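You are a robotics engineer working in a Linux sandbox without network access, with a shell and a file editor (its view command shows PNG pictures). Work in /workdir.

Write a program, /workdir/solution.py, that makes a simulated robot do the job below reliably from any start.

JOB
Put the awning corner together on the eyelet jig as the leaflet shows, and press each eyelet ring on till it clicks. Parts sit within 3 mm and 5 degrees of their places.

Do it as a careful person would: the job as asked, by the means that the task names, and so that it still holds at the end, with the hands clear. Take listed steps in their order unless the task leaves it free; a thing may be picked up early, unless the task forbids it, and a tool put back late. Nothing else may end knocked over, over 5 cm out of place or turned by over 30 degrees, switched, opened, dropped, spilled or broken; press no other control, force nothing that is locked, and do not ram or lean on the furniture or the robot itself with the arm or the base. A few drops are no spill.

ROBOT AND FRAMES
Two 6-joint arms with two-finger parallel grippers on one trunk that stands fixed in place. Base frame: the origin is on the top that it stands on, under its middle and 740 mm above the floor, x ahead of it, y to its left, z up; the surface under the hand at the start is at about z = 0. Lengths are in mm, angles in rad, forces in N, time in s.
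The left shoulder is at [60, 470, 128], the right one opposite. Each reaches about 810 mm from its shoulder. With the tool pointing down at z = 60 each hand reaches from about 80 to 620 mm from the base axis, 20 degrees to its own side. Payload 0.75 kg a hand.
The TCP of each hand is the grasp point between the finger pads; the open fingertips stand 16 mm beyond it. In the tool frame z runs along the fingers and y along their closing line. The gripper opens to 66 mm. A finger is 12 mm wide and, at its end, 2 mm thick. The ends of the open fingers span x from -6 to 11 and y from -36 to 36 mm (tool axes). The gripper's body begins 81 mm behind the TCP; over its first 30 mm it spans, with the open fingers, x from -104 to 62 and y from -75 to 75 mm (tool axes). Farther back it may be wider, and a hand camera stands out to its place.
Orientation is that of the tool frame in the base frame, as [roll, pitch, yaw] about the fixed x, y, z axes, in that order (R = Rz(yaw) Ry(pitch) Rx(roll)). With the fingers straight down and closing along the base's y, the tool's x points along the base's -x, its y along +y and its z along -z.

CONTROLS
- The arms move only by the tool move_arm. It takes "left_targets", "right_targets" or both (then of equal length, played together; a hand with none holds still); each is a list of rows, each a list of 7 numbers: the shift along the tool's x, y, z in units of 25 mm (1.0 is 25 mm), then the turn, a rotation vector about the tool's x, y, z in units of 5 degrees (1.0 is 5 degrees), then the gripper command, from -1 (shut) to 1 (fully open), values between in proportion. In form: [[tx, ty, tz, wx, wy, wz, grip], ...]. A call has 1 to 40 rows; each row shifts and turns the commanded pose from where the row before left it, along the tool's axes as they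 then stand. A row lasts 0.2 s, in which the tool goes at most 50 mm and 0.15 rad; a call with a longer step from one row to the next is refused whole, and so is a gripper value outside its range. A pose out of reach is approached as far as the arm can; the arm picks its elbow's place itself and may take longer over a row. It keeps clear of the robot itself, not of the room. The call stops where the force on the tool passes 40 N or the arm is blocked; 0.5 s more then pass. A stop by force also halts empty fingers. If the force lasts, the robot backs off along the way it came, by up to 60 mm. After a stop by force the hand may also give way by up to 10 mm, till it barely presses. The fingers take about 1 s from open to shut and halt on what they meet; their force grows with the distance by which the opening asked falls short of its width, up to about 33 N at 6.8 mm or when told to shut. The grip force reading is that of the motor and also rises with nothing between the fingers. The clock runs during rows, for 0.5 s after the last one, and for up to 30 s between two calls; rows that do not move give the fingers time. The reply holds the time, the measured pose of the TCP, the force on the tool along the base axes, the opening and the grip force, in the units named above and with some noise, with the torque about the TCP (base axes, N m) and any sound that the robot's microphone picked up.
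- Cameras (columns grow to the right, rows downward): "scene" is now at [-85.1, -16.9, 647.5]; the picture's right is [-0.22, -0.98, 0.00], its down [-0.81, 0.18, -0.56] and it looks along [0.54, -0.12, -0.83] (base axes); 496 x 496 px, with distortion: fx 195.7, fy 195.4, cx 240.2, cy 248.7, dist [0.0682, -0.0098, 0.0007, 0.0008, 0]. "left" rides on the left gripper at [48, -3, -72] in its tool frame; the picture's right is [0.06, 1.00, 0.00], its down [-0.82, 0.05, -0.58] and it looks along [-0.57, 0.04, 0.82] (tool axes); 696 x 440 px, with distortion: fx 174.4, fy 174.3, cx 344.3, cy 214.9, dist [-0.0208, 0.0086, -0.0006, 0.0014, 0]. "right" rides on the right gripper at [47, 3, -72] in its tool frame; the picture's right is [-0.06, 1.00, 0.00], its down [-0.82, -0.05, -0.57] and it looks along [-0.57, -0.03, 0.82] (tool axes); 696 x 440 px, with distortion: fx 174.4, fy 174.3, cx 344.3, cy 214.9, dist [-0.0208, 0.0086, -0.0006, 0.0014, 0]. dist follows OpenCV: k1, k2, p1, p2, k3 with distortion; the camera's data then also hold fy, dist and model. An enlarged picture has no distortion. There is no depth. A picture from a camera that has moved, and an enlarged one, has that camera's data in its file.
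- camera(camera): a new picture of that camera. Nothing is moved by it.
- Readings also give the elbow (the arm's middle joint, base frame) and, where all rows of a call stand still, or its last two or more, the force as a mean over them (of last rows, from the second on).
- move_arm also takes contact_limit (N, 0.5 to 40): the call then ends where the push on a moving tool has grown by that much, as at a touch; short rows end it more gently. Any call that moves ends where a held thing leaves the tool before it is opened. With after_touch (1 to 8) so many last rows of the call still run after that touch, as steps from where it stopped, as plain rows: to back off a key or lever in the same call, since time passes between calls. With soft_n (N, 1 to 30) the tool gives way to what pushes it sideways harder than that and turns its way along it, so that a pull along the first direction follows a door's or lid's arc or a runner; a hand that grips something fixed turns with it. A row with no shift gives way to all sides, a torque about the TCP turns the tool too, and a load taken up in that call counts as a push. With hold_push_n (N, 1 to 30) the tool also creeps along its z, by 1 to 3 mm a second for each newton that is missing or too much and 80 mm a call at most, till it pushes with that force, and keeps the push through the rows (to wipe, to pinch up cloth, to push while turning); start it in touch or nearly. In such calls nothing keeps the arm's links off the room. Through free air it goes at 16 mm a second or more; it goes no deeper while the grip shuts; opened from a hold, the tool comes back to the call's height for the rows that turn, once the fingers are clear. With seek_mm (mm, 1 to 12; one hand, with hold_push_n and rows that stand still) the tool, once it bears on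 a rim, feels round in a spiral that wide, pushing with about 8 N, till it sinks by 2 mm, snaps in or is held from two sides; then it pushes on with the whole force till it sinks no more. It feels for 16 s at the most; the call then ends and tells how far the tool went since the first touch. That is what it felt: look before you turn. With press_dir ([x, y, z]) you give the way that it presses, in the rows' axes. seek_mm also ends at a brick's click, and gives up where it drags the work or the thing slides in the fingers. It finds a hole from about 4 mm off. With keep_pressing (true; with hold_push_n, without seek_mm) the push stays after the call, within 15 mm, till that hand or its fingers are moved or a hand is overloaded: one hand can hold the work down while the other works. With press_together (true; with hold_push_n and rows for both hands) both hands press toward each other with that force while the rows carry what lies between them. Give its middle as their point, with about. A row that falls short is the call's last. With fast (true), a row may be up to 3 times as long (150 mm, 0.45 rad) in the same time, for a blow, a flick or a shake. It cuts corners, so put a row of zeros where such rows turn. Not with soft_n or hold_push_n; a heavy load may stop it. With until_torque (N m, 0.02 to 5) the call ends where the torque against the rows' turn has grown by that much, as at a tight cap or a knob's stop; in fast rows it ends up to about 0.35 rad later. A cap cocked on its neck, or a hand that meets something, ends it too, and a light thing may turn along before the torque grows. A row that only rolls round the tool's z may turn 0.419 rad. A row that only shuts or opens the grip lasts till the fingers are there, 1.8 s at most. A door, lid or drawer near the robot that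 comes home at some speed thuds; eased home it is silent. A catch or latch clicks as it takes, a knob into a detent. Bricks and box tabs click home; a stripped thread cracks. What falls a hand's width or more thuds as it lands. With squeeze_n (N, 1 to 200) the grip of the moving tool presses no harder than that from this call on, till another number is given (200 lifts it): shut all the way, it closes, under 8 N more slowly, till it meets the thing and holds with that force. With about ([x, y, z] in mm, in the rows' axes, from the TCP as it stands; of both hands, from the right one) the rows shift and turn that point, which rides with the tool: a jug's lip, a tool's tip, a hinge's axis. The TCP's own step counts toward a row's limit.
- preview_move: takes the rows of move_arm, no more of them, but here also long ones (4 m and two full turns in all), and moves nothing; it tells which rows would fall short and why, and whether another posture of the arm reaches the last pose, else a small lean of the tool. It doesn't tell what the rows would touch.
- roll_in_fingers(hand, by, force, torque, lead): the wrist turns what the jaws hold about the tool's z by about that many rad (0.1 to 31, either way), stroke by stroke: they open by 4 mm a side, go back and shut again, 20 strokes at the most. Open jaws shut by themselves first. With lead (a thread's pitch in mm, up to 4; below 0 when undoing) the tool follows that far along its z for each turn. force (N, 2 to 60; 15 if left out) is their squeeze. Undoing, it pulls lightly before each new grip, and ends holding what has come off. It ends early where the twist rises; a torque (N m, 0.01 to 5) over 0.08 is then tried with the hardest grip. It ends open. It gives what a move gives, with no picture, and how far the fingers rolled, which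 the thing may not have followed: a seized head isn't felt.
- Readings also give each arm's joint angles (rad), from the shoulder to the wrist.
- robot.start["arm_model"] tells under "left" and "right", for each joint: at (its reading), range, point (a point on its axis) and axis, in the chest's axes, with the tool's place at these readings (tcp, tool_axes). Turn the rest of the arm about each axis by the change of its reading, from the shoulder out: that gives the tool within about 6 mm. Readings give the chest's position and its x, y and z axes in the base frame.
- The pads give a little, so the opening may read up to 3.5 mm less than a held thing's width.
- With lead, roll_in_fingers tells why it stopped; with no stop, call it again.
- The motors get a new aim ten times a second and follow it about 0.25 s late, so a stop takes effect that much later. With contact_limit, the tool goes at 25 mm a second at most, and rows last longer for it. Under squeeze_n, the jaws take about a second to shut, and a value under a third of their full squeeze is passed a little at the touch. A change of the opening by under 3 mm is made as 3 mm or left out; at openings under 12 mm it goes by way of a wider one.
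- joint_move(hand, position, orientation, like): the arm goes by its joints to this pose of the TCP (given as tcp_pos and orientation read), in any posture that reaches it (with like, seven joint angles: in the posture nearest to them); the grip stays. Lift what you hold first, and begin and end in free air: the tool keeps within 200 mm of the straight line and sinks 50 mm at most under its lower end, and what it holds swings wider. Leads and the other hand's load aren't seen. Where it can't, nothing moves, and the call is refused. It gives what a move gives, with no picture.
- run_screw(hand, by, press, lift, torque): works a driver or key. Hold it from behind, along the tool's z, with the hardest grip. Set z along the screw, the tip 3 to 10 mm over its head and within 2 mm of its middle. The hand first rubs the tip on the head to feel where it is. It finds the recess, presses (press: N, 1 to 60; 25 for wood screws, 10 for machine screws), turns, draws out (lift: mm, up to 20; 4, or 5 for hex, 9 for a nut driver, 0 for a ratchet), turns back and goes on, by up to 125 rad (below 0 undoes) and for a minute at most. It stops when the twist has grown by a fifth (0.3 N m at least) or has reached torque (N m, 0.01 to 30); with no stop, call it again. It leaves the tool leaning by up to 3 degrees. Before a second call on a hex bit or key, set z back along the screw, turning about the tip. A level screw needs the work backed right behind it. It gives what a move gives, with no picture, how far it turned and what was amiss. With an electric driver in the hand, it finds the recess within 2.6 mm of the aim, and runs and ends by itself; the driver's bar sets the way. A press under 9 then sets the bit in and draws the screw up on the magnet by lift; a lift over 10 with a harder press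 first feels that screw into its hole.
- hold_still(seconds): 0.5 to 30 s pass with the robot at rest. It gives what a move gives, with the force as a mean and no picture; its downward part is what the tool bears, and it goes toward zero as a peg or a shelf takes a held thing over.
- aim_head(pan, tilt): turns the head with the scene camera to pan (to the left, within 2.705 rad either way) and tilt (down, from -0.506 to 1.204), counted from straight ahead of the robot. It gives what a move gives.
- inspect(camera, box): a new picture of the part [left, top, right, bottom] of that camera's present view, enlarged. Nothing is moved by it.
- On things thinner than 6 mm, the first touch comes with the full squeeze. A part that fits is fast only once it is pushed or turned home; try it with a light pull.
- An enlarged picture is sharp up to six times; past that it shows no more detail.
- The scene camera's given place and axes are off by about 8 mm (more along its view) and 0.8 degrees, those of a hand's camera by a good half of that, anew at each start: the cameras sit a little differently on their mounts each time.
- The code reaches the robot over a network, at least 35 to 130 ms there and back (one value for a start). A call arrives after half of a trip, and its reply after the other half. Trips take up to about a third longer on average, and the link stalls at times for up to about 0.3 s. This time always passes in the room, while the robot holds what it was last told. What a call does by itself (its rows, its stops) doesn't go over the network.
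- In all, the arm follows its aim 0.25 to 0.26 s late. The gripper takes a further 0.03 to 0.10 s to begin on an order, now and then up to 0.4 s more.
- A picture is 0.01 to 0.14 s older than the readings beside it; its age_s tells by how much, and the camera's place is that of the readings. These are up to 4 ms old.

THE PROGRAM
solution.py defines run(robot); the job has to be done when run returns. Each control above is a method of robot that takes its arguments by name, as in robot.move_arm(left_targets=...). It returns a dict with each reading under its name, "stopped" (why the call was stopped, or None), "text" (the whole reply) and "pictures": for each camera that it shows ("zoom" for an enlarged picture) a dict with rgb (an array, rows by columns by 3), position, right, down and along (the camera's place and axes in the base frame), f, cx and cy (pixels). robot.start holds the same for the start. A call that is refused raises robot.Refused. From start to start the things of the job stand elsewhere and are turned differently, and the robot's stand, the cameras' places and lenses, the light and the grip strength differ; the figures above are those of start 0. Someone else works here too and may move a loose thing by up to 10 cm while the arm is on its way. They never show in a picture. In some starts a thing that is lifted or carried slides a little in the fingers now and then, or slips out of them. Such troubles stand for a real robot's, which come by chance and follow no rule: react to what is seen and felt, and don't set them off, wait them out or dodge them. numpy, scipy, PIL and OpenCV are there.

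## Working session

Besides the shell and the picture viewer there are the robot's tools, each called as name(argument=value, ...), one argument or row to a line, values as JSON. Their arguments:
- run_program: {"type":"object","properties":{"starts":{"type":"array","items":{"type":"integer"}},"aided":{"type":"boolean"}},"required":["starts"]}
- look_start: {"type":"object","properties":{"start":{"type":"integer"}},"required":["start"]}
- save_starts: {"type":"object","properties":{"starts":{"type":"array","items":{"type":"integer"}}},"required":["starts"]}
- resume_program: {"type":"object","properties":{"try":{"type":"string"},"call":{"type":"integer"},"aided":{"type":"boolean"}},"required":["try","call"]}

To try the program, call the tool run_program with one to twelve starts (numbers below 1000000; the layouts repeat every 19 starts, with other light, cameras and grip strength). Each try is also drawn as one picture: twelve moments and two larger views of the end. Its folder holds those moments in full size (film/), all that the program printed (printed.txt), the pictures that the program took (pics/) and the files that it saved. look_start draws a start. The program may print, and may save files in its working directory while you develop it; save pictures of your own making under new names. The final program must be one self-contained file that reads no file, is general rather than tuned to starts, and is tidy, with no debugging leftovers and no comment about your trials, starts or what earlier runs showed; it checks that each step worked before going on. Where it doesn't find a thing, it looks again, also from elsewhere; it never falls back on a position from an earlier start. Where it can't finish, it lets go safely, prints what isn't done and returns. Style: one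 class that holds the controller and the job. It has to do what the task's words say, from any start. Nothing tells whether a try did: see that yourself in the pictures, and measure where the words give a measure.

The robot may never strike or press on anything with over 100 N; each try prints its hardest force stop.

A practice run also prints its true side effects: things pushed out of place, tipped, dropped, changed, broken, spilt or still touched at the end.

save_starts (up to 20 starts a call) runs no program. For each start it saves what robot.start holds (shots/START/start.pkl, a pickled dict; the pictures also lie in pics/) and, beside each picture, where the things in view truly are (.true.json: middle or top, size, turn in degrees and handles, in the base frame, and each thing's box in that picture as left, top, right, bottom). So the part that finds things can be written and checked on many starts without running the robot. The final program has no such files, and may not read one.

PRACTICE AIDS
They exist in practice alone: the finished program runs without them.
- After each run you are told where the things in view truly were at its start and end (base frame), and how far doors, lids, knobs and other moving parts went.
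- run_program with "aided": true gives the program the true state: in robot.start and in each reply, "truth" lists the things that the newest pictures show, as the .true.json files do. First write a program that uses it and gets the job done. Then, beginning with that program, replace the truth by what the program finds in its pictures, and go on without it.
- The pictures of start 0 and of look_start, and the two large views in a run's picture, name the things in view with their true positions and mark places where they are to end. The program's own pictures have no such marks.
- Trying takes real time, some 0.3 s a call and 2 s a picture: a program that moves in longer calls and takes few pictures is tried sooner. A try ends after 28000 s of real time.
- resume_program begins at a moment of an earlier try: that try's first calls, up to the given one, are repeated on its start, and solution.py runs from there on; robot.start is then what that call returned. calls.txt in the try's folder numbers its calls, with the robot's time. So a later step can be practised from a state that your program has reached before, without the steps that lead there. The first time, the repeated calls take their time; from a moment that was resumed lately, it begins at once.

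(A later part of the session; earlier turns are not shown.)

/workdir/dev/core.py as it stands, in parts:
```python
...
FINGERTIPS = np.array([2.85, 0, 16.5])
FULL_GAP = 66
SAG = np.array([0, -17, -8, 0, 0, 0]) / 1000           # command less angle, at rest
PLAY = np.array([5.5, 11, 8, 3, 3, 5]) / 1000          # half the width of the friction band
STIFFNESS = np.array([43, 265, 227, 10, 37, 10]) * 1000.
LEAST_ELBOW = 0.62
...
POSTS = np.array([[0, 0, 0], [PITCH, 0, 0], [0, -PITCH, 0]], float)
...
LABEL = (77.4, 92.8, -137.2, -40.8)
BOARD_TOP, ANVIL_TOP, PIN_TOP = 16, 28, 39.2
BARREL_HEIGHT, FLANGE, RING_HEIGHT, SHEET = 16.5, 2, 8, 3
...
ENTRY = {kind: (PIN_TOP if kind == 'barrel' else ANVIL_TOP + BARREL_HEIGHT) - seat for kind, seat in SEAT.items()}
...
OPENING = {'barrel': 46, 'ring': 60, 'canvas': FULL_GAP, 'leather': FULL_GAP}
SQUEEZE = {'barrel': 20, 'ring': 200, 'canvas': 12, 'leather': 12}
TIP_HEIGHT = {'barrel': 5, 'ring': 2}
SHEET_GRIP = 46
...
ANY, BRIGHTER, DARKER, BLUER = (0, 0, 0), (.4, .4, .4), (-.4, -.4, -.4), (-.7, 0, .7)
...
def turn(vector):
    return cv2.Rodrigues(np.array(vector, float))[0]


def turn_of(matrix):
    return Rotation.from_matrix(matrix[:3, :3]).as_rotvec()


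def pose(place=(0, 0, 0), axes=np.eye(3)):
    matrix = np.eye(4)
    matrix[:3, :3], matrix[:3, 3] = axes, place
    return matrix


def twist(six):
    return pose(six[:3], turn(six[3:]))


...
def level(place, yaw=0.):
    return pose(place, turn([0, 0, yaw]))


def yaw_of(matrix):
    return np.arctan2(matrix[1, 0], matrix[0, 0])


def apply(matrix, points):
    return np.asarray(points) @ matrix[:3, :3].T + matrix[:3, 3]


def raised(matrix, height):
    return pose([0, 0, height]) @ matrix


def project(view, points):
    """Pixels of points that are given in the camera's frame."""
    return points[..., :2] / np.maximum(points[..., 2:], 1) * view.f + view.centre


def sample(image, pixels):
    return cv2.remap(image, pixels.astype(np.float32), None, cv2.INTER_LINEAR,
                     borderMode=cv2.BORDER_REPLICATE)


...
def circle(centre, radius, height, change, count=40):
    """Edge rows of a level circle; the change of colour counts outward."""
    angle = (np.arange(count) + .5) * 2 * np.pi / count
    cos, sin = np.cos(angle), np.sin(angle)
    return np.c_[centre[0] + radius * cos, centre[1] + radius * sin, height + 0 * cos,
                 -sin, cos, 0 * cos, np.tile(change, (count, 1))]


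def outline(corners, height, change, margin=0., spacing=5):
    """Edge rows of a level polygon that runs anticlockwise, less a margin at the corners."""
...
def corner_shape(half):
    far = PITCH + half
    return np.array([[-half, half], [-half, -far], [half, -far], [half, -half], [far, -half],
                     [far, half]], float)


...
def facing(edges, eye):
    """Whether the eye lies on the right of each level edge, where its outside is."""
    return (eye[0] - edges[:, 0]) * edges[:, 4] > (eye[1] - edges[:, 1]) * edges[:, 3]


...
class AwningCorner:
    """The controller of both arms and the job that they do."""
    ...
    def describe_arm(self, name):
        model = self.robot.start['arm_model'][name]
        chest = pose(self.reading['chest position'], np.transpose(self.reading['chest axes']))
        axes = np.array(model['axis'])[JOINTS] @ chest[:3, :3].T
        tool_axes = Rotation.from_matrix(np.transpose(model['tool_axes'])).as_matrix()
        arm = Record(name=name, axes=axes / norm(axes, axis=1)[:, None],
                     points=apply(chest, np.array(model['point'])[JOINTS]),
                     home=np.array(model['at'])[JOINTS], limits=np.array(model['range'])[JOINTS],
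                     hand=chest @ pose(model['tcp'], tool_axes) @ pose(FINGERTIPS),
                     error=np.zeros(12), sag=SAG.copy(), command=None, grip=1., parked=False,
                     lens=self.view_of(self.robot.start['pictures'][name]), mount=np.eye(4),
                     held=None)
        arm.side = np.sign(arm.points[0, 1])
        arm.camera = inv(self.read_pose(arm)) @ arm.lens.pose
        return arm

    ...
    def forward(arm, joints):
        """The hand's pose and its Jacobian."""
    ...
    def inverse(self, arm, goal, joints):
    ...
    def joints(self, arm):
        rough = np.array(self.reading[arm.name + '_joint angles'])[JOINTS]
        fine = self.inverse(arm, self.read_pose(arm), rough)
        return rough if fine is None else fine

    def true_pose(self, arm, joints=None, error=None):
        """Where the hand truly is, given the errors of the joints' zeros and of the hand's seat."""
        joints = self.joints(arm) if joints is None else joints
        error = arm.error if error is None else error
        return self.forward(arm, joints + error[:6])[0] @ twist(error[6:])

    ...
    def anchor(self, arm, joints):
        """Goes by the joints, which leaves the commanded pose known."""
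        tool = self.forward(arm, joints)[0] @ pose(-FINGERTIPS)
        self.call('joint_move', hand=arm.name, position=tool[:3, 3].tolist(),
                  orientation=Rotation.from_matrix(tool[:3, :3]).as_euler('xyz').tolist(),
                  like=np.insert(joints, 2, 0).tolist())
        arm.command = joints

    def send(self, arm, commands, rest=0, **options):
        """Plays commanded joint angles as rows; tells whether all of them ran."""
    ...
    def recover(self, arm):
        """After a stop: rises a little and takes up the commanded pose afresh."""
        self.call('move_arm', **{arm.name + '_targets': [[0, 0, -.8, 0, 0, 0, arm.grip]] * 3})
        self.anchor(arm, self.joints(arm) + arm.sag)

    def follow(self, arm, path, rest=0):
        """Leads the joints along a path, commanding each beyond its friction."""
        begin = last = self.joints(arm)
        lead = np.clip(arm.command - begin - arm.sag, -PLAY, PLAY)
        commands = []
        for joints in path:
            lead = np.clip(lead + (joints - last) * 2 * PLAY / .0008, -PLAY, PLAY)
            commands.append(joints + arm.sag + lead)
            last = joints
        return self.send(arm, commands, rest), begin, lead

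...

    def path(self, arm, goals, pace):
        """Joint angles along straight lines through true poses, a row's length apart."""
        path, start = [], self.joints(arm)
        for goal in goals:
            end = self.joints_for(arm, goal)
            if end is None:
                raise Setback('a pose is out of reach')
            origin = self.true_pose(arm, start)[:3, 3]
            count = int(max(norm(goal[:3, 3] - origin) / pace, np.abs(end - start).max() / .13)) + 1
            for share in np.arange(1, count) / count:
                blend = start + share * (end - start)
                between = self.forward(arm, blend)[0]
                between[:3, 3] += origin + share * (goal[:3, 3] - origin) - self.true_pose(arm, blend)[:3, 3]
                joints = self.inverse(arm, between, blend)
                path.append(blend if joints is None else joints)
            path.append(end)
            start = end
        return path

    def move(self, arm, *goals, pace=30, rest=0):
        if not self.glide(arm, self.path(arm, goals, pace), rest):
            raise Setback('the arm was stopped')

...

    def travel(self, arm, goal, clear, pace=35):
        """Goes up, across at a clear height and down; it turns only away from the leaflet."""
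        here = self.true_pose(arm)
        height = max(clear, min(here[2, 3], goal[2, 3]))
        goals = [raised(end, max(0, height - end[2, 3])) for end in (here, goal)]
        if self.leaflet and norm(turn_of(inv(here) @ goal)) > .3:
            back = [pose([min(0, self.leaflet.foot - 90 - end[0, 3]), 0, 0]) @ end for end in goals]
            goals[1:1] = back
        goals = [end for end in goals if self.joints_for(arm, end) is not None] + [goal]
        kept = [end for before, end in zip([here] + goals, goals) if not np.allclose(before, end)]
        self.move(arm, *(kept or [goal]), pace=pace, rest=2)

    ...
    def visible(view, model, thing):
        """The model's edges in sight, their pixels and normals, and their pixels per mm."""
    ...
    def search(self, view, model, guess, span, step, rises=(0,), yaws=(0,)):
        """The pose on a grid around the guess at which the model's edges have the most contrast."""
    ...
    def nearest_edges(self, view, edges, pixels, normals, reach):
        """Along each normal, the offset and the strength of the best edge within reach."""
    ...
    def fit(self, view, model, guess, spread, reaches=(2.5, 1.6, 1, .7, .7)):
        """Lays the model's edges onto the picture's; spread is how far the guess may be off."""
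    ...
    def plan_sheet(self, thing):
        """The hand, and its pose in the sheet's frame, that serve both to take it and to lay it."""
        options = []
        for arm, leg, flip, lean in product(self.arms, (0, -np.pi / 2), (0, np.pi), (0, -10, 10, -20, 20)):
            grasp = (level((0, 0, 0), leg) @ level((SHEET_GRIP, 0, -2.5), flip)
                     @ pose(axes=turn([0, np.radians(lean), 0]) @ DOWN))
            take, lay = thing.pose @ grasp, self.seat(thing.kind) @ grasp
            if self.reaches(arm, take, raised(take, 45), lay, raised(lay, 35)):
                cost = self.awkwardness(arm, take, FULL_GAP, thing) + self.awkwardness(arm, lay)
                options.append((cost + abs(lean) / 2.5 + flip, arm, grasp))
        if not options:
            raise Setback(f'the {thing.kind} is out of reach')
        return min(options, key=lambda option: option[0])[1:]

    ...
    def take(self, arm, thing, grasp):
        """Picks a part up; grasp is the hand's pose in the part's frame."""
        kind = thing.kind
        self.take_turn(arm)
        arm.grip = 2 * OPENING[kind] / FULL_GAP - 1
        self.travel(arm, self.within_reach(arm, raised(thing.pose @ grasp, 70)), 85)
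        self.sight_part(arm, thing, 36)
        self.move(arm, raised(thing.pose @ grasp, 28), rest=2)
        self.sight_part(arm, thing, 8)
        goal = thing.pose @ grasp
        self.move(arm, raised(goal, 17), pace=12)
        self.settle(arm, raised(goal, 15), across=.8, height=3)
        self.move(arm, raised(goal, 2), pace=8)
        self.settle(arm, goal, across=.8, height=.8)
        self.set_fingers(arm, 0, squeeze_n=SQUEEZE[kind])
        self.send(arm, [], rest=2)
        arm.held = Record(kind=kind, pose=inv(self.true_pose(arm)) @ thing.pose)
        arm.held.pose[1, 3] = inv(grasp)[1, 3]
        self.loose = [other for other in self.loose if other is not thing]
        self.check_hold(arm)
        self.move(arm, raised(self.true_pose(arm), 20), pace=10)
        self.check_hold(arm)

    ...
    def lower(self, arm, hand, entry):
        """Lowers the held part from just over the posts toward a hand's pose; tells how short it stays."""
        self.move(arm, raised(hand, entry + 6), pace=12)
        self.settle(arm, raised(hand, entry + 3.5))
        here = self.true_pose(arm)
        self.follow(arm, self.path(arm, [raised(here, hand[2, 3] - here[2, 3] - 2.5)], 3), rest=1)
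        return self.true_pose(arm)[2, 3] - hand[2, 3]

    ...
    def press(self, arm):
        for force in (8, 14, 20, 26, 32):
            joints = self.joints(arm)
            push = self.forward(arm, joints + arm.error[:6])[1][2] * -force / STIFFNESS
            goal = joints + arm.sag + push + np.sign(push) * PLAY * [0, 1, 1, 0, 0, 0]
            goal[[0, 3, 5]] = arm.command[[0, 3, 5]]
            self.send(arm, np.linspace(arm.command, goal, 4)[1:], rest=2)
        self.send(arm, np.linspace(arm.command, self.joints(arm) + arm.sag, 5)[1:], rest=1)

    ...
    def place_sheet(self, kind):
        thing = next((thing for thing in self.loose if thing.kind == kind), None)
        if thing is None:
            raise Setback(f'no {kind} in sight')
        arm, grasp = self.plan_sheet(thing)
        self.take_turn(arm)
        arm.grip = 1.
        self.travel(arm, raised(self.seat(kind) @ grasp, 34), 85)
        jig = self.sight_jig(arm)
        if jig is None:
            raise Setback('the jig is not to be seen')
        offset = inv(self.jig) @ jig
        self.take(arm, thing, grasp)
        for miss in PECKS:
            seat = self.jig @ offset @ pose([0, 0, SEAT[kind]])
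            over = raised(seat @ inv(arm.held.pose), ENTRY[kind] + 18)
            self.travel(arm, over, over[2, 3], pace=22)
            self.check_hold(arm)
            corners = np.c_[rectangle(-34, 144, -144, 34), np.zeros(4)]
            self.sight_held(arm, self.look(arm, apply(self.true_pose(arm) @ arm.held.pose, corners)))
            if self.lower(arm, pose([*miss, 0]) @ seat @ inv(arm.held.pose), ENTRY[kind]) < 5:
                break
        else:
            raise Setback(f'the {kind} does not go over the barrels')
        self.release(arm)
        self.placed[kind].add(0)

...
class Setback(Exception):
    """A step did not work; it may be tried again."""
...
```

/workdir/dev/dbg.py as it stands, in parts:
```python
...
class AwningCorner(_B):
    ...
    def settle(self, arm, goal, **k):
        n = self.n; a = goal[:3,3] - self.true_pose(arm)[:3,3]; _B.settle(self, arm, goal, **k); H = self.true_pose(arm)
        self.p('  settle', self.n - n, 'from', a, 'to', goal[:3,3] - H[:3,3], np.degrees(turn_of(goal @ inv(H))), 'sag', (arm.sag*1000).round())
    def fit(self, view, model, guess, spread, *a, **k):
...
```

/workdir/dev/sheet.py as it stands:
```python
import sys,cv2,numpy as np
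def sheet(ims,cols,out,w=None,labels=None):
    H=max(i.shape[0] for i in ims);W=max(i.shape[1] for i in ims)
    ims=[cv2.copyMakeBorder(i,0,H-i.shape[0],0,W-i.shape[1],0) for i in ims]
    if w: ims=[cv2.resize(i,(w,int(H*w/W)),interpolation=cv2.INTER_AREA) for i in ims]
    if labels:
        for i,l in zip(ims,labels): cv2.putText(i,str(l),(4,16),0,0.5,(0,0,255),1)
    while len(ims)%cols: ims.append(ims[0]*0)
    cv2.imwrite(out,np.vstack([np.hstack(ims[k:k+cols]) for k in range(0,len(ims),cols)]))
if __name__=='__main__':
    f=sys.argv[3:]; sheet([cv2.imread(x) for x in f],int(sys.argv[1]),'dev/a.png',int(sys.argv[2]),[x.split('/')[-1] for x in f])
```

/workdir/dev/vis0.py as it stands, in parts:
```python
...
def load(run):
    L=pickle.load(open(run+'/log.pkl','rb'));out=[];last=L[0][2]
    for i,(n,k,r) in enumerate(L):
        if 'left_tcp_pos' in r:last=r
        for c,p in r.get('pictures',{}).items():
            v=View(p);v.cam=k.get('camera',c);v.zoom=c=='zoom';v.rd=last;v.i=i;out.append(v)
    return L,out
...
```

View /workdir/runs/012_start3/film.png

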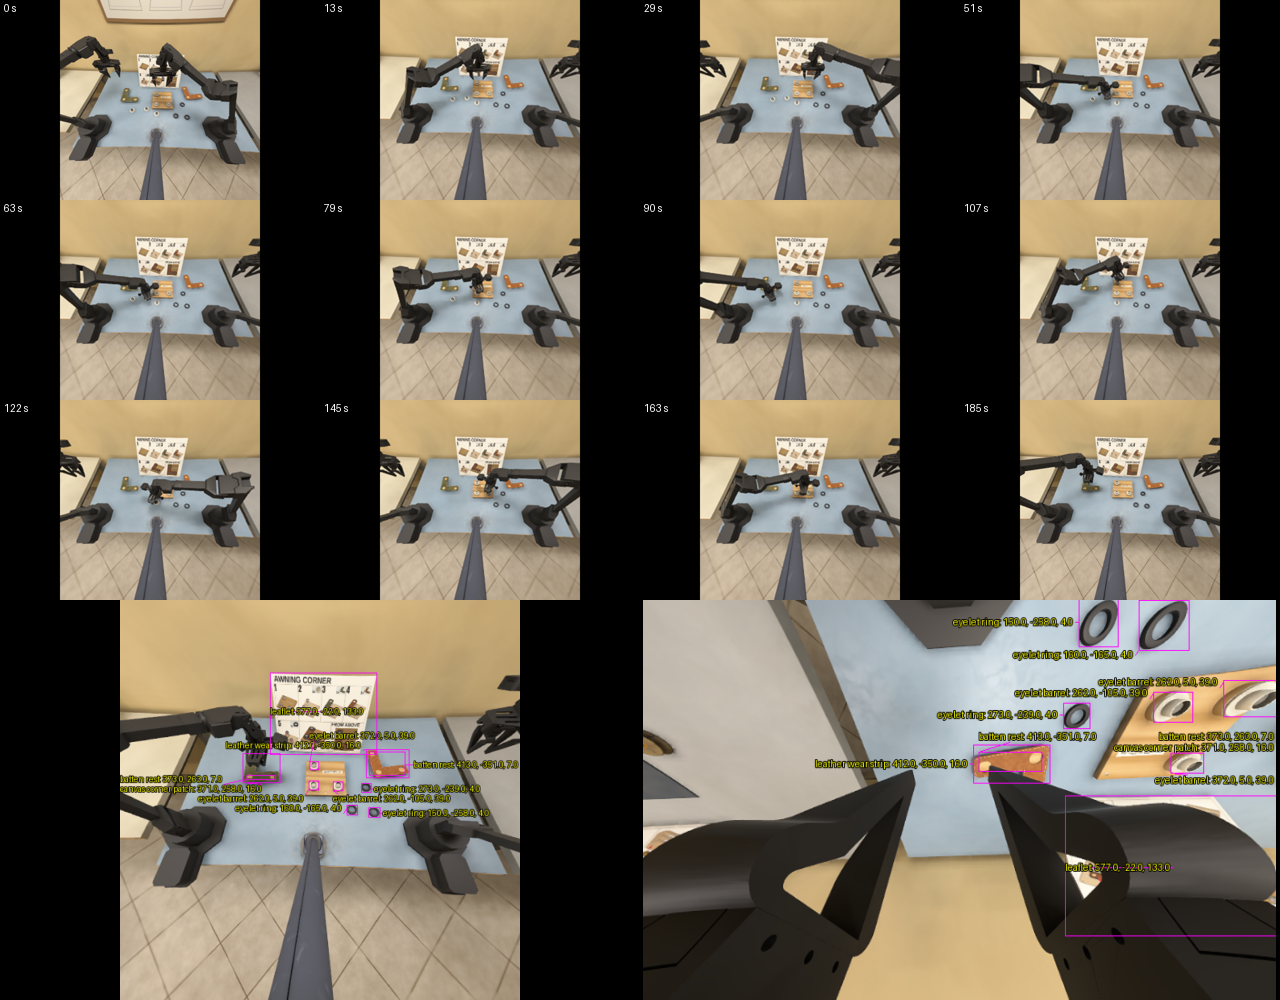

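View /workdir/runs/012_start3/fit023.jpg

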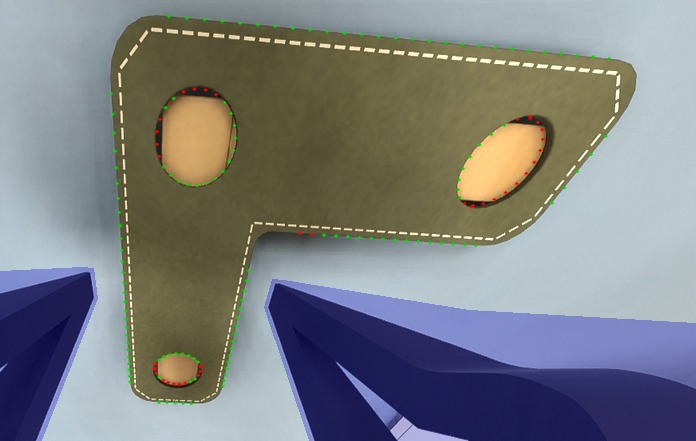

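```bash
cd /workdir; cat runs/012_start3/printed.txt | tail -5; cat > dev/an8.py <<'E'
import pickle, numpy as np, sys
sys.path.insert(0,'dev')
from core import *
np.set_printoptions(precision=2, suppress=True, linewidth=220)
class R: pass
log,fits,start=pickle.load(open('runs/012_start3/log.pkl','rb'))
for n,c,k,r,cmd in log[136:]:
    print(n,c,{a:r[a] for a in r if a.startswith('left_') and 'elbow' not in a})
    if n==141: print(np.array(k['left_targets']))
rb=R(); rb.start=pickle.load(open(f'shots/3/start.pkl','rb')); job=AwningCorner(rb)
print(job.arms[0].points, job.arms[0].home)
E
python3 dev/an8.py; cat dev/an3.py
```

```text
  File "solution.py", line 347, in move
    raise Setback('the arm was stopped')
<run_path>.Setback: the arm was stopped

placed {'barrel': 3, 'canvas': 0, 'leather': 0, 'ring': 0} cpu 12
137 move_arm {'left_tcp_pos': [318.5, 273.5, 26.8], 'left_orientation': [-3.128, -0.033, 1.494], 'left_contact_force': [-2.3, 2.6, 0.5], 'left_torque': [-0.06, 0.02, -0.04], 'left_finger_gap': 66.0, 'left_gripper_force': 0.1, 'left_joint angles': [0.663, 0.134, 0.0, 2.126, -0.026, 0.913, -0.969]}
138 move_arm {'left_tcp_pos': [319.6, 273.0, 26.7], 'left_orientation': [-3.129, -0.033, 1.497], 'left_contact_force': [-0.8, 0.2, -0.4], 'left_mean force': [-1.51, 0.89, 0.02], 'left_torque': [-0.07, -0.01, 0.0], 'left_finger_gap': 55.6, 'left_gripper_force': 10.3, 'left_joint angles': [0.661, 0.138, 0.0, 2.122, -0.028, 0.913, -0.965]}
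139 move_arm {'left_tcp_pos': [319.8, 273.4, 26.8], 'left_orientation': [-3.129, -0.037, 1.496], 'left_contact_force': [-0.8, 0.0, -0.8], 'left_mean force': [-1.11, 1.42, 0.02], 'left_torque': [-0.08, 0.03, -0.02], 'left_finger_gap': 55.6, 'left_gripper_force': 9.7, 'left_joint angles': [0.661, 0.138, 0.0, 2.122, -0.03, 0.915, -0.965]}
140 move_arm {'left_tcp_pos': [319.8, 272.9, 49.3], 'left_orientation': [-3.127, -0.035, 1.494], 'left_contact_force': [-0.5, -0.7, -1.4], 'left_torque': [0.01, -0.05, 0.01], 'left_finger_gap': 55.6, 'left_gripper_force': 9.5, 'left_joint angles': [0.661, 0.093, 0.0, 2.091, -0.026, 0.99, -0.972]}
141 move_arm {'left_tcp_pos': [307.3, 209.8, 72.9], 'left_orientation': [-3.129, -0.035, 1.492], 'left_contact_force': [-0.3, -0.1, -0.2], 'left_torque': [0.02, -0.03, 0.0], 'left_finger_gap': 35.2, 'left_gripper_force': 0.0, 'left_joint angles': [0.82, 0.145, 0.0, 1.925, -0.019, 1.105, -0.82]}
[[ 0.02 -0.   -0.54 -0.01  0.01 -0.02 -1.  ]
 [ 0.02 -0.   -0.54 -0.01  0.01 -0.01 -1.  ]
 [-0.96 -0.22  0.27  0.2   0.13  0.11 -1.  ]
 [-0.85 -0.1  -0.02 -0.01 -0.   -0.01 -1.  ]
 [-0.85 -0.1  -0.02 -0.01 -0.   -0.01 -1.  ]
 [-0.85 -0.1  -0.02 -0.01 -0.   -0.01 -1.  ]
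 [-0.85 -0.1  -0.02 -0.01 -0.   -0.01 -1.  ]
 [-0.85 -0.1  -0.02 -0.01 -0.   -0.01 -1.  ]
 [-0.85 -0.1  -0.02 -0.01 -0.   -0.01 -1.  ]
 [-0.85 -0.1  -0.02 -0.01 -0.   -0.01 -1.  ]
 [-0.84 -0.1  -0.02 -0.01 -0.   -0.01 -1.  ]
 [-0.84 -0.1  -0.02 -0.01 -0.   -0.01 -1.  ]
 [-0.84 -0.1  -0.02 -0.01 -0.   -0.01 -1.  ]
 [-0.84 -0.1  -0.02 -0.01 -0.   -0.01 -1.  ]
 [-0.84 -0.1  -0.02 -0.01 -0.   -0.01 -1.  ]
 [-0.84 -0.1  -0.02 -0.02 -0.   -0.01 -1.  ]
 [-0.83 -0.1  -0.02 -0.02  0.   -0.01 -1.  ]
 [ 0.    0.    0.    0.    0.    0.   -1.  ]
 [ 0.    0.    0.    0.    0.    0.   -1.  ]]
142 move_arm {'left_tcp_pos': [306.6, 209.8, 127.6], 'left_orientation': [-3.119, -0.051, 1.492], 'left_contact_force': [-1.7, 0.2, -2.8], 'left_torque': [0.01, -0.03, -0.03], 'left_finger_gap': 0.0, 'left_gripper_force': 0.9, 'left_joint angles': [0.824, 0.082, 0.0, 1.812, -0.023, 1.3, -0.819]}
143 joint_move {'left_tcp_pos': [307.8, 209.1, 127.5], 'left_orientation': [-3.126, -0.047, 1.489], 'left_contact_force': [1.0, 0.2, 0.2], 'left_torque': [-0.03, 0.03, 0.02], 'left_finger_gap': 0.0, 'left_gripper_force': 1.3, 'left_joint angles': [0.824, 0.082, 0.0, 1.812, -0.026, 1.293, -0.822]}
[[ 60.  470.1  80.2]
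 [ 60.  470.1 128.2]
 [108.2 446.3 429.3]
 [287.  358.2 445.6]
 [376.4 314.1 453.7]
 [374.4 315.  348.9]] [ 0.46 -0.02  1.51  0.    1.67  0.45]
import sys,pickle;sys.path.insert(0,'dev')
from core import *
np.set_printoptions(precision=1,suppress=True,linewidth=220,formatter={'float':lambda x:f'{x:6.1f}'})
run=sys.argv[1];a,b=int(sys.argv[2]),int(sys.argv[3])
log,fits,st=pickle.load(open(run+'/log.pkl','rb'));st['pictures']=pickle.load(open('shots/0/start.pkl','rb'))['pictures']
J=AwningCorner(Record(start=st));pq={};pc={}
for n,ctl,k,r,cm in log:
    if ctl!='move_arm':continue
    i=0 if 'left_targets' in k else 1;arm=J.arms[i];J.reading=r;q=J.joints(arm);c=cm[i]
    if i in pq and a<=n<=b: print(n,i,len(k[arm.name+'_targets']),'dc',np.clip((c-pc[i])*1e3,-99,99),'dq',np.clip((q-pq[i])*1e3,-99,99),'c-q',(c-q)*1e3)
    pq[i]=q;pc[i]=c
```

```bash
cd /workdir; cat > dev/an9.py <<'E'
import pickle, numpy as np, sys
sys.path.insert(0,'dev')
from core import *
from scipy.optimize import least_squares
np.set_printoptions(precision=2, suppress=True, linewidth=220)
def levers(arm,q):
    chain=np.eye(4);pts=[]
    for axis,point,angle in zip(arm.axes,arm.points,q-arm.home):
        pts.append(apply(chain,point)); step=turn(axis*angle); chain=chain@pose(point-step@point,step)
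    H,J=AwningCorner.forward(arm,q)
    a=J[3:,1]; out=np.cross(a,[0,0,1.]); 
    return np.array([(p-pts[1])@out for p in (pts[2],pts[4],H[:3,3])])
def load(run):
    log,fits,st=pickle.load(open(run+'/log.pkl','rb'));st['pictures']=pickle.load(open('shots/0/start.pkl','rb'))['pictures']
    J=AwningCorner(Record(start=st));pq={};pc={};D=[]
    for n,ctl,k,r,cm in log:
        if 'left_tcp_pos' not in r: continue
        J.reading=r
        if ctl=='move_arm':
            i=0 if 'left_targets' in k else 1;arm=J.arms[i]
            if i in pq and pc.get(i) is not None and not r['stopped'] and 'hold_push_n' not in k:
                T=J.forward(arm,pc[i])[0]@pose(-FINGERTIPS);c=pc[i];Cs=[];Ls=[]
                rows=np.array(k[arm.name+'_targets'])
                for row in rows:
                    T=T@twist(np.r_[row[:3]*25,row[3:6]*np.radians(5)]);c=J.inverse(arm,T@pose(FINGERTIPS),c)
                    if c is None: break
                    Cs.append(c);Ls.append(levers(arm,c))
                q=J.joints(arm)
                if c is not None and np.abs(c-cm[i]).max()<.002 and r[arm.name+'_contact_force'][2]<5:
                    rest=0
                    for row in rows[::-1]:
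                        if np.abs(row[:6]).max()>1e-6:break
                        rest+=1
                    D.append((pq[i],np.array(Cs),np.array(Ls),q,rest,n,i,J.forward(arm,q)[1],np.abs(np.diff(np.vstack([pc[i],Cs]),axis=0))[max(0,len(Cs)-rest-3):].sum(0)))
        for i,a in enumerate(J.arms):
            pq[i]=J.joints(a);pc[i]=cm[i]
    return D
D=sum((load(r) for r in sys.argv[1:]),[])
def model(p,d):
    q=d[0].copy()
    for c,L in zip(d[1],d[2]):
        s1=-(p[0]*L[0]+p[1]*L[1]+p[2]*L[2])/1e5+p[10]/1e3; s2=-(p[3]*(L[1]-L[0])+p[2]*(L[2]-L[0]))/1e5+p[11]/1e3
        sag=np.array([0,s1,s2,0,0,0]); play=np.array([p[4],p[5]+p[6]*abs(s1)*1e3,p[7]+p[6]*abs(s2)*1e3,p[8],p[12],p[9]])/1e3
        q=np.clip(q,c-sag-play,c-sag+play)
    return q
f=lambda p:np.concatenate([(d[3]-model(p,d))*1e3 for d in D])
r=least_squares(f,[2,3,1,2,5,5,.3,5,2,4,0,0,1.5],loss='soft_l1',f_scale=2)
print(len(D),r.x); R=r.fun.reshape(-1,6); print(R.std(0),R.mean(0))
X=np.array([d[7]@x/1e3 for d,x in zip(D,R)]); print('cart',X[:,:3].std(0))
for lo,hi in ((0,.01),(.01,.05),(.05,.15),(.15,9)):
  for rest in (0,1,2):
    m=np.array([lo<=d[8].max()<hi and d[4]==rest for d in D])
    if m.sum()>2: print(lo,hi,rest,m.sum(),R[m].std(0),X[m,:3].std(0),X[m,:3].mean(0))
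E
python3 dev/an9.py runs/012_start3
```

```text
107 [ 1.42  2.06  1.79  1.24  4.38  2.09  0.57  2.88  1.54  5.17  2.16 -2.1   3.13]
[2.3  2.33 3.94 2.31 3.81 3.34] [-0.2   0.1  -0.04 -0.23  0.69 -0.12]
cart [0.84 0.86 0.85]
0 0.01 1 12 [2.7  1.66 3.19 1.95 2.95 2.71] [1.44 1.08 0.74] [-0.26 -0.41  0.23]
0 0.01 2 4 [0.32 0.37 0.64 2.   0.8  1.51] [0.17 0.18 0.05] [0.14 0.13 0.04]
0.01 0.05 0 8 [2.04 2.52 3.46 2.21 2.91 4.29] [0.68 0.56 0.49] [0.1  0.04 0.46]
0.01 0.05 1 49 [1.39 1.6  2.65 2.58 3.68 3.67] [0.68 0.76 0.63] [ 0.04  0.11 -0.09]
0.05 0.15 0 5 [0.54 1.16 3.   1.54 3.15 1.57] [0.36 0.4  0.63] [-0.08  0.53 -0.02]
0.05 0.15 2 6 [1.51 3.25 5.   1.02 3.56 1.23] [0.47 1.19 0.7 ] [ 0.02 -0.14  0.42]
0.15 9 2 21 [3.89 3.54 5.81 1.65 4.54 3.22] [0.85 0.99 1.32] [-0.52  0.05 -0.34]
```

```bash
cd /workdir; python3 - <<'E'
s=open('dev/core.py').read()
def rep(a,b,n=1):
    global s
    assert s.count(a)>=1,a
    s=s.replace(a,b)
rep('''SAG = np.array([0, -17, -8, 0, 0, 0]) / 1000           # command less angle, at rest
PLAY = np.array([5.5, 11, 8, 3, 3, 5]) / 1000          # half the width of the friction band
''','''PLAY = np.array([4.4, 2.1, 2.6, 1.6, 1.8, 4.8]) / 1000  # half the friction band of an unloaded joint
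''')
rep('BOARD_TOP, ANVIL_TOP, PIN_TOP = 16, 28, 39.2','BOARD_TOP, ANVIL_TOP, PIN_TOP = 18, 30, 41.2')
rep('error=np.zeros(12), sag=SAG.copy(),','error=np.zeros(12), bias=np.zeros(6),')
rep("self.anchor(arm, self.joints(arm) + arm.sag)","self.anchor(arm, self.joints(arm) + self.hang(arm, self.joints(arm))[0])")
a=s.index('    def follow(self'); b=s.index('    def path(self')
s=s[:a]+'''    def hang(self, arm, joints):
        """By how much the command has to lie off the joints for their load, and for their friction."""
        hand, jacobian = self.forward(arm, joints)
        reach, forearm = np.abs(jacobian[2, 1:3])
        sag = np.array([0, 2 - .0525 * reach + .014 * forearm, -2 - .03 * forearm, 0, 0, 0]) / 1000
        return sag + arm.bias, PLAY + .55 * np.abs(sag)

    def follow(self, arm, path, rest=0):
        """Leads the joints along a path, commanding each beyond its friction."""
        last = self.joints(arm)
        sag, play = self.hang(arm, last)
        lead = np.clip((arm.command - last - sag) / play, -1, 1)
        commands = []
        for joints in path:
            sag, play = self.hang(arm, joints)
            lead = np.clip(lead + (joints - last) / .0012, -1, 1)
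            commands.append(joints + sag + lead * play)
            last = joints
        return self.send(arm, commands, rest), lead

    def glide(self, arm, path, rest=1):
        """Follows a path through free air and learns from where it ends."""
        arm.parked = False
        done, lead = self.follow(arm, path, rest)
        if not done:
            raise Setback('the arm was stopped')
        miss = np.clip(path[-1] - self.joints(arm), -.01, .01)
        arm.bias = np.clip(arm.bias + .3 * miss * (np.abs(lead) > .8), -.02, .02)

'''+s[b:]
a=s.index('    def move(self'); b=s.index('    def travel(self')
s=s[:a]+'''    def move(self, arm, *goals, pace=30, rest=1):
        self.glide(arm, self.path(arm, goals, pace), rest)

    def settle(self, arm, goal, across=.8, height=1.5):
        """Brings the fingertips onto a pose closely; the wrist takes out the last sideways miss."""
        for _ in range(4):
            joints = self.joints(arm)
            hand = self.true_pose(arm, joints)
            miss = np.r_[goal[:3, 3] - hand[:3, 3], turn_of(goal @ inv(hand))]
            if abs(miss[2]) > height or norm(miss[:2]) > 2.2 or norm(miss[3:5]) > .025:
                self.move(arm, goal, pace=12, rest=2)
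            elif norm(miss[:2]) > across or abs(miss[5]) > .007:
                jacobian = self.forward(arm, joints + arm.error[:6])[1]
                joints[3:] += .8 * np.linalg.solve(jacobian[[0, 1, 5], 3:], miss[[0, 1, 5]])
                self.glide(arm, [joints], rest=2)
            else:
                break

'''+s[b:]
rep("SQUEEZE = {'barrel': 20, 'ring': 200, 'canvas': 12, 'leather': 12}","SQUEEZE = {'barrel': 20, 'ring': 200, 'canvas': 20, 'leather': 20}")
rep("level((SHEET_GRIP, 0, -2.5), flip)","level((SHEET_GRIP, 0, -5.5), flip)")
rep('''        self.move(arm, raised(goal, 17), pace=12)
        self.settle(arm, raised(goal, 15), across=.8, height=3)
        self.move(arm, raised(goal, 2), pace=8)
        self.settle(arm, goal, across=.8, height=.8)
''','''        self.move(arm, raised(goal, 16), pace=12)
        self.settle(arm, raised(goal, 16), across=1.8, height=3)
        self.move(arm, goal, pace=6, rest=2)
        self.settle(arm, goal, across=1.3, height=1.1)
''')
rep('''        self.move(arm, raised(hand, entry + 6), pace=12)
        self.settle(arm, raised(hand, entry + 3.5))
''','''        self.move(arm, raised(hand, entry + 14), raised(hand, entry + 4.5), pace=10, rest=2)
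        self.settle(arm, raised(hand, entry + 4.5), height=2)
''')
rep('''            goal = joints + arm.sag + push + np.sign(push) * PLAY * [0, 1, 1, 0, 0, 0]
''','''            sag, play = self.hang(arm, joints)
            goal = joints + sag + push + np.sign(push) * play * [0, 1, 1, 0, 0, 0]
''')
rep("np.linspace(arm.command, self.joints(arm) + arm.sag, 5)","np.linspace(arm.command, self.joints(arm) + sag, 5)")
rep("short(self","short(self") if 0 else None
rep("inv(arm.held.pose), ENTRY[kind]) < 5:","inv(arm.held.pose), ENTRY[kind]) < (5 if kind == 'canvas' else 8):")
open('dev/core.py','w').write(s)
d=open('dev/dbg.py').read()
d=d.replace("'sag', (arm.sag*1000).round()","'bias', (arm.bias*1000).round()")
open('dev/dbg.py','w').write(d)
E
grep -n "arm.sag\|SAG" dev/core.py; cat dev/core.py dev/dbg.py > solution.py
```

```text
(no output)
```

run_program(
  starts=[3],
)

```text
start 3: the program ran to its end; ended at 144 s after 93 calls; force stops 0; side effects: cp canvas is still touched; picture: runs/014_start3/film.png
truly, at the start (base frame, mm): canvas corner patch middle [372.0, 265.0, 16.0], turned -90.0 degrees; leather wear strip middle [412.0, -350.0, 16.0], turned -82.0 degrees; eyelet barrel middle [207.0, 223.0, 9.0], turned 93.0 degrees; eyelet barrel middle [177.0, 2.0, 9.0], turned -39.0 degrees; eyelet barrel middle [222.0, 95.0, 9.0], turned 86.0 degrees; eyelet ring middle [160.0, -165.0, 4.0], turned -50.0 degrees; eyelet ring middle [150.0, -258.0, 4.0], turned 118.0 degrees; eyelet ring middle [273.0, -239.0, 4.0], turned -57.0 degrees; batten rest middle [373.0, 263.0, 7.0], turned -90.0 degrees; leaflet middle [577.0, -22.0, 133.0], turned -92.0 degrees; batten rest middle [413.0, -351.0, 7.0], turned -82.0 degrees
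truly, at the end (base frame, mm): canvas corner patch middle [316.0, -51.0, 65.0], turned -90.0 degrees; leather wear strip middle [412.0, -350.0, 16.0], turned -82.0 degrees; eyelet barrel middle [372.0, 5.0, 39.0], turned 95.0 degrees; eyelet barrel middle [262.0, -105.0, 39.0], turned -22.0 degrees; eyelet barrel middle [262.0, 5.0, 39.0], turned 85.0 degrees; eyelet ring middle [160.0, -165.0, 4.0], turned -50.0 degrees; eyelet ring middle [150.0, -258.0, 4.0], turned 118.0 degrees; eyelet ring middle [273.0, -239.0, 4.0], turned -57.0 degrees; leaflet middle [577.0, -22.0, 133.0], turned -92.0 degrees; batten rest middle [413.0, -351.0, 7.0], turned -82.0 degrees; batten rest middle [374.0, 264.0, 7.0], turned -90.0 degrees
olution.py", line 1071, in run
    self.place_sheet('canvas')
    ~~~~~~~~~~~~~~~~^^^^^^^^^^
  File "solution.py", line 1051, in place_sheet
    self.sight_held(arm, self.look(arm, apply(self.true_pose(arm) @ arm.held.pose, corners)))
    ~~~~~~~~~~~~~~~^^^^^^^^^^^^^^^^^^^^^^^^^^^^^^^^^^^^^^^^^^^^^^^^^^^^^^^^^^^^^^^^^^^^^^^^^^
  File "solution.py", line 1139, in sight_held
    a = arm.held.pose.copy(); _B.sight_held(self, arm, view); d = twist_of(inv(a) @ arm.held.pose)
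                              ~~~~~~~~~~~~~^^^^^^^^^^^^^^^^^
  File "solution.py", line 942, in sight_held
    raise Setback(f'the {kind} has shifted in the fingers')
<run_path>.Setback: the canvas has shifted in the fingers

placed {'barrel': 3, 'canvas': 0, 'leather': 0, 'ring': 0} cpu 13
```

```bash
cd /workdir; grep -v "learn\|hold " runs/014_start3/trace.txt | cut -c1-210 | sed -n 12,80p; ls runs/014_start3/fit* | tail -1
```

```text
[26 t41.4] SURVEY [266.41   5.81] namespace(foot=np.float64(478.0), low=np.int64(-240), high=np.int64(190)) [('canvas', [326.0, 317.0], 0.86), ('leather', [346.0, -304.0], 0.79), ('ring', [273.0, -238.0], 0.99)
[26 t41.4] TAKE barrel left [228.42  96.73   0.  ] yaw -66 lean [0. 0.]
[28 t46.7]  fit9 sight_part share 0.73 n 102 at [226.19  94.3    0.25] tilt [ 0.06 -0.04] yaw 0.0 d [ 0.02 -0.18  0.25]
[30 t48.2]  fit10 sight_part share 0.95 n 133 at [225.65  94.59   0.29] tilt [-0.05  0.13] yaw 0.04 d [-0.2   1.02  1.83]
[31 t49.5]   settle 0 from [ 0.17  0.81 -0.97] to [ 0.17  0.81 -0.97] [0.14 0.05 0.05] bias [ 1. -4.  3.  1.  1.  1.]
[32 t51.0]   settle 0 from [ 0.05  1.17 -0.46] to [ 0.05  1.17 -0.46] [ 0.16 -0.01 -0.02] bias [ 1. -4.  4.  1.  1.  1.]
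[35 t54.9]   took left at [224.45  93.95  25.26] tilt [-0.18 -0.04] F [-0.4, 0.2, -2.8] gap 25.2 17.8
[37 t57.5]  fit11 sight_held share 0.95 n 80 at [277.7  -22.16  63.38] tilt [ 0.12 -0.19] yaw -0.3 d [0.07 0.32 0.37]
[37 t57.5]   held [0.82 0.19 4.2 ] change [0.07 0.32 0.37] [ 0.03  0.35 -0.  ]
[37 t57.5]  fit12 sight_post share 0.82 n 50 at [266.31   5.41  41.15] tilt [-0.03  0.03] yaw -0.48 d [ 0.36  0.11 -0.05]
[38 t59.6]   settle 0 from [-0.36 -0.32  1.36] to [-0.36 -0.32  1.36] [-0.2   0.18  0.27] bias [ 1. -5.  5.  2. -2. -1.]
[39 t61.6] LOWER short 0.57 of 11.200000000000003 side [ 0.11 -0.46] left at [266.59   4.11  34.72] tilt [0.19 0.2 ] F [-0.3, 0.1, 10.2] gap 25.2 17.8
[42 t65.0] TAKE barrel left [214.31 223.74   0.  ] yaw -58 lean [0. 0.]
[44 t68.5]  fit13 sight_part share 0.71 n 100 at [210.5  222.73  -0.46] tilt [-0.06  0.07] yaw 0.0 d [-1.56  1.24  6.74]
[46 t70.0]  fit14 sight_part share 0.92 n 129 at [210.89 222.16   0.23] tilt [-0.13  0.19] yaw -0.04 d [-0.05 -0.04  0.37]
[47 t71.2]   settle 0 from [-0.17 -0.67  0.16] to [-0.17 -0.67  0.16] [ 0.06  0.04 -0.32] bias [ 1. -5.  4.  2. -1. -3.]
[48 t72.8]   settle 0 from [0.39 0.88 0.64] to [0.39 0.88 0.64] [ 0.31  0.07 -0.05] bias [ 1. -5.  3.  2.  2. -3.]
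[51 t77.0]   took left at [208.77 222.28  22.88] tilt [-0.11 -0.02] F [-0.4, -1.3, -2.3] gap 25.2 18.3
[53 t81.3]  fit15 sight_held share 0.87 n 71 at [383.25  -7.34  69.05] tilt [-0.01 -0.12] yaw 2.05 d [ 0.27 -0.01  0.16]
[53 t81.3]   held [-0.15  0.22  3.3 ] change [ 0.27 -0.02  0.16] [ 0.14  0.17 -0.  ]
[53 t81.3]  fit16 sight_post share 0.62 n 28 at [376.23   6.18  42.14] tilt [-0.01 -0.03] yaw -0.51 d [0.15 0.19 0.94]
[56 t85.6]   settle 2 from [ 0.96 -0.25  3.83] to [-0.08 -0.78  1.15] [-0.33 -0.26 -0.04] bias [ 0. -4. -1.  1.  1. -2.]
[57 t87.5] LOWER short -0.12 of 11.200000000000003 side [ 0.1 -0.7] left at [376.07   5.49  34.12] tilt [-0.28  0.05] F [1.0, -2.1, 6.4] gap 25.2 17.9
[60 t90.8] TAKE barrel right [182.05   4.     0.  ] yaw 44 lean [0. 0.]
[63 t99.1]  fit17 sight_part share 0.80 n 112 at [182.14   2.65   0.04] tilt [ 0.08 -0.62] yaw 0.0 d [-2.16 -1.35  7.24]
[65 t100.7]  fit18 sight_part share 0.91 n 128 at [182.46   2.67   0.82] tilt [-0.19 -0.16] yaw 0.09 d [-1.15 -0.23  2.39]
[66 t101.7]   settle 0 from [ 0.24 -1.11  0.91] to [ 0.24 -1.11  0.91] [ 0.15  0.03 -0.03] bias [-0. -3.  0.  1.  1. -1.]
[67 t103.3]   settle 0 from [ 0.01 -0.47  0.39] to [ 0.01 -0.47  0.39] [-0.2   0.11 -0.03] bias [-1. -3. -0.  1.  3. -2.]
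[70 t107.1]   took right at [183.38   3.6   23.58] tilt [-0.3  -0.27] F [0.7, 0.9, -2.8] gap 24.8 17.9
[72 t109.8]  fit19 sight_held share 0.74 n 63 at [285.04 -77.16  65.37] tilt [0.1  0.03] yaw 16.72 d [-0.64 -0.09  1.74]
[72 t109.8]   held [-0.95 -0.17  3.04] change [0.36 0.11 0.24] [-0.37  0.3   0.  ]
[72 t109.8]  fit20 sight_post share 0.80 n 51 at [ 266.9  -103.55   41.08] tilt [-0.04 -0.04] yaw -0.37 d [ 0.08  0.43 -0.12]
[73 t111.8]   settle 0 from [ 0.5  -0.18 -0.2 ] to [ 0.5  -0.18 -0.2 ] [0.15 0.04 0.04] bias [ 1. -1. -0.  0.  2. -2.]
[74 t114.0] LOWER short 0.54 of 11.200000000000003 side [-0.5   0.26] right at [ 265.79 -104.02   33.46] tilt [ 0.03 -0.13] F [0.9, -0.9, 11.0] gap 24.8 18.2
[80 t125.4]  fit21 sight_jig share 0.78 n 324 at [268.09   6.26   1.64] tilt [ 0.27 -0.17] yaw -0.61 d [ 0.56 -0.56  0.44]
[80 t125.4] TAKE canvas left [326.44 317.46  14.  ] yaw -90 lean [0. 0.]
[82 t129.0]  fit22 sight_part share 0.82 n 137 at [321.45 320.96  13.38] tilt [-0.18  0.15] yaw -0.19 d [-0.49  1.26 -0.62]
[84 t131.0]  fit23 sight_part share 0.75 n 121 at [321.54 320.45  13.73] tilt [-0.1   0.07] yaw -0.25 d [-0.12  0.77  0.2 ]
[86 t133.5]   settle 1 from [-0.09  2.05 -1.35] to [ 0.71 -0.13 -0.73] [-0.19 -0.08 -0.1 ] bias [-0. -6.  5.  1. -2. -2.]
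[88 t136.2]   settle 1 from [-0.47  1.99 -0.5 ] to [ 0.25 -0.52  0.02] [-0.35 -0.21 -0.23] bias [-1. -7.  6.  1. -3. -3.]
[91 t139.9]   took left at [320.57 275.37  27.41] tilt [-0.25  0.25] F [-0.8, -0.1, -2.0] gap 55.4 18.6
[93 t144.2]  fit24 sight_held share 0.47 n 63 at [267.13   5.11  61.15] tilt [-1.91  2.98] yaw -0.57 d [ 0.13  1.94 -4.92]
[93 t144.2] Traceback (most recent call last):
  File "solution.py", line 1153, in run
    j.run()
    ~~~~~^^
  File "solution.py", line 1071, in run
    self.place_sheet('canvas')
    ~~~~~~~~~~~~~~~~^^^^^^^^^^
  File "solution.py", line 1051, in place_sheet
    self.sight_held(arm, self.look(arm, apply(self.true_pose(arm) @ arm.held.pose, corners)))
    ~~~~~~~~~~~~~~~^^^^^^^^^^^^^^^^^^^^^^^^^^^^^^^^^^^^^^^^^^^^^^^^^^^^^^^^^^^^^^^^^^^^^^^^^^
  File "solution.py", line 1139, in sight_held
    a = arm.held.pose.copy(); _B.sight_held(self, arm, view); d = twist_of(inv(a) @ arm.held.pose)
                              ~~~~~~~~~~~~~^^^^^^^^^^^^^^^^^
  File "solution.py", line 942, in sight_held
    raise Setback(f'the {kind} has shifted in the fingers')
<run_path>.Setback: the canvas has shifted in the fingers

runs/014_start3/fit024.jpg
```

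View /workdir/runs/014_start3/fit024.jpg

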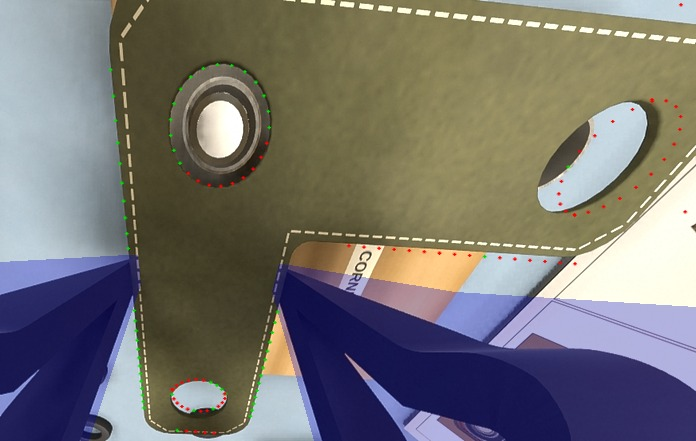

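```bash
cd /workdir; cat > dev/off.py <<'E'
import pickle, numpy as np, sys, cv2
sys.path.insert(0,'dev')
from core import *
np.set_printoptions(precision=2, suppress=True, linewidth=220)
def load(run):
    log,fits,st=pickle.load(open(run+'/log.pkl','rb'));st['pictures']=pickle.load(open('shots/0/start.pkl','rb'))['pictures']
    return AwningCorner(Record(start=st)),log,fits
def view(F):
    rgb=cv2.imdecode(F['jpg'],1)
    return Record(rgb=rgb,image=cv2.GaussianBlur(rgb.astype(np.float32),(0,0),.8),f=F['f'],centre=F['centre'],pose=F['pose'],free=cv2.imdecode(F['free'],0))
def overlay(J,v,model,P,name,base=None):
    im=(v.rgb if base is None else np.uint8(np.clip(base,0,255)))[...,::-1].copy()
    e,px,nn,sc=J.visible(v,model,P)
    off,st=J.nearest_edges(v,e,px,nn,max(2.5,.7*np.median(sc)))
    for q,o,s in zip(px,off,st):
        cv2.circle(im,tuple(np.round(q*16).astype(int).tolist()),16,(0,220,0) if abs(o)<.35*max(2.5,.7*np.median(sc)) and s>.015 else (0,0,255),-1,cv2.LINE_AA,4)
    cv2.imwrite(name,im)
def show(r): return f'share {r.share:.2f} n {r.count} at {r.pose[:3,3]} tilt {np.degrees(r.pose[:2,2])} yaw {np.degrees(yaw_of(r.pose)):.2f} sd {np.sqrt(np.diag(r.covariance))[:3]}'
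E
cat > dev/t2.py <<'E'
from off import *
J,log,fits=load('runs/014_start3')
def tinted(view,P):
    inner=np.array([[a,b,3] for a in range(24,90,8) for b in (-14,0,14)],float)
    inner=np.vstack([inner,inner@turn([0,0,np.pi/2])])
    px=project(view,apply(inv(view.pose)@P,inner))[None]
    colours=np.log(view.image+8)
    miss=colours-np.median(sample(colours,px)[sample(view.free,px)>0],0)
    grey=miss.mean(-1,keepdims=True)
    away=np.sqrt(((miss-grey)**2).sum(-1,keepdims=True)+.03*grey**2)
    return Record(**{**vars(view),'image':np.float32(np.repeat(60+180*np.tanh(away/.35),3,-1))})
def model(eye):
    border = outline(corner_shape(28), SHEET, BRIGHTER, margin=15)
    holes = np.vstack([circle(post, 13.8, SHEET, DARKER, 24) for post in POSTS])
    border[facing(border, eye), 2] = 0
    holes[~facing(holes, eye), 2] = 0
    return np.vstack([border, holes])
for i,k in enumerate((21,22,23)):
    F=fits[k];v=view(F)
    g=F['guess'] if k<23 else level([267.5,5.5,65],0)
    t=tinted(v,g)
    g=J.search(t,model,g,4,1,rises=(-3,-1.5,0,1.5,3))
    r=J.fit(t,model,g,[2,2,2,.04,.04,.02],(2.5,1.6,1.2,1,.7,.7)); print(show(r), (inv(F['hand'])@r.pose)[:3,3])
    overlay(J,t,model,r.pose,f'dev/o{i}.png',t.image); overlay(J,t,model,r.pose,f'dev/o{i+3}.png')
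E
cd dev; sed -i "s#sys.path.insert(0,'dev')#sys.path.insert(0,'/workdir/dev')#" off.py; cd ..; PYTHONPATH=dev python3 dev/t2.py; python3 dev/sheet.py 2 696 dev/o1.png dev/o4.png dev/o2.png dev/o5.png
```

```text
Traceback (most recent call last):
  File "/workdir/dev/t2.py", line 1, in <module>
    from off import *
  File "/workdir/dev/off.py", line 1, in <module>
    import pickle, numpy as np, sys, cv2
ModuleNotFoundError: No module named 'cv2'
[ WARN:0@0.011] global loadsave.cpp:275 findDecoder imread_('dev/o1.png'): can't open/read file: check file path/integrity
[ WARN:0@0.011] global loadsave.cpp:275 findDecoder imread_('dev/o4.png'): can't open/read file: check file path/integrity
[ WARN:0@0.011] global loadsave.cpp:275 findDecoder imread_('dev/o2.png'): can't open/read file: check file path/integrity
[ WARN:0@0.011] global loadsave.cpp:275 findDecoder imread_('dev/o5.png'): can't open/read file: check file path/integrity
Traceback (most recent call last):
  File "/workdir/dev/sheet.py", line 11, in <module>
    f=sys.argv[3:]; sheet([cv2.imread(x) for x in f],int(sys.argv[1]),'dev/a.png',int(sys.argv[2]),[x.split('/')[-1] for x in f])
                    ~~~~~^^^^^^^^^^^^^^^^^^^^^^^^^^^^^^^^^^^^^^^^^^^^^^^^^^^^^^^^^^^^^^^^^^^^^^^^^^^^^^^^^^^^^^^^^^^^^^^^^^^^^^^^
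  File "/workdir/dev/sheet.py", line 3, in sheet
    H=max(i.shape[0] for i in ims);W=max(i.shape[1] for i in ims)
  File "/workdir/dev/sheet.py", line 3, in <genexpr>
    H=max(i.shape[0] for i in ims);W=max(i.shape[1] for i in ims)
          ^^^^^^^
AttributeError: 'NoneType' object has no attribute 'shape'
```

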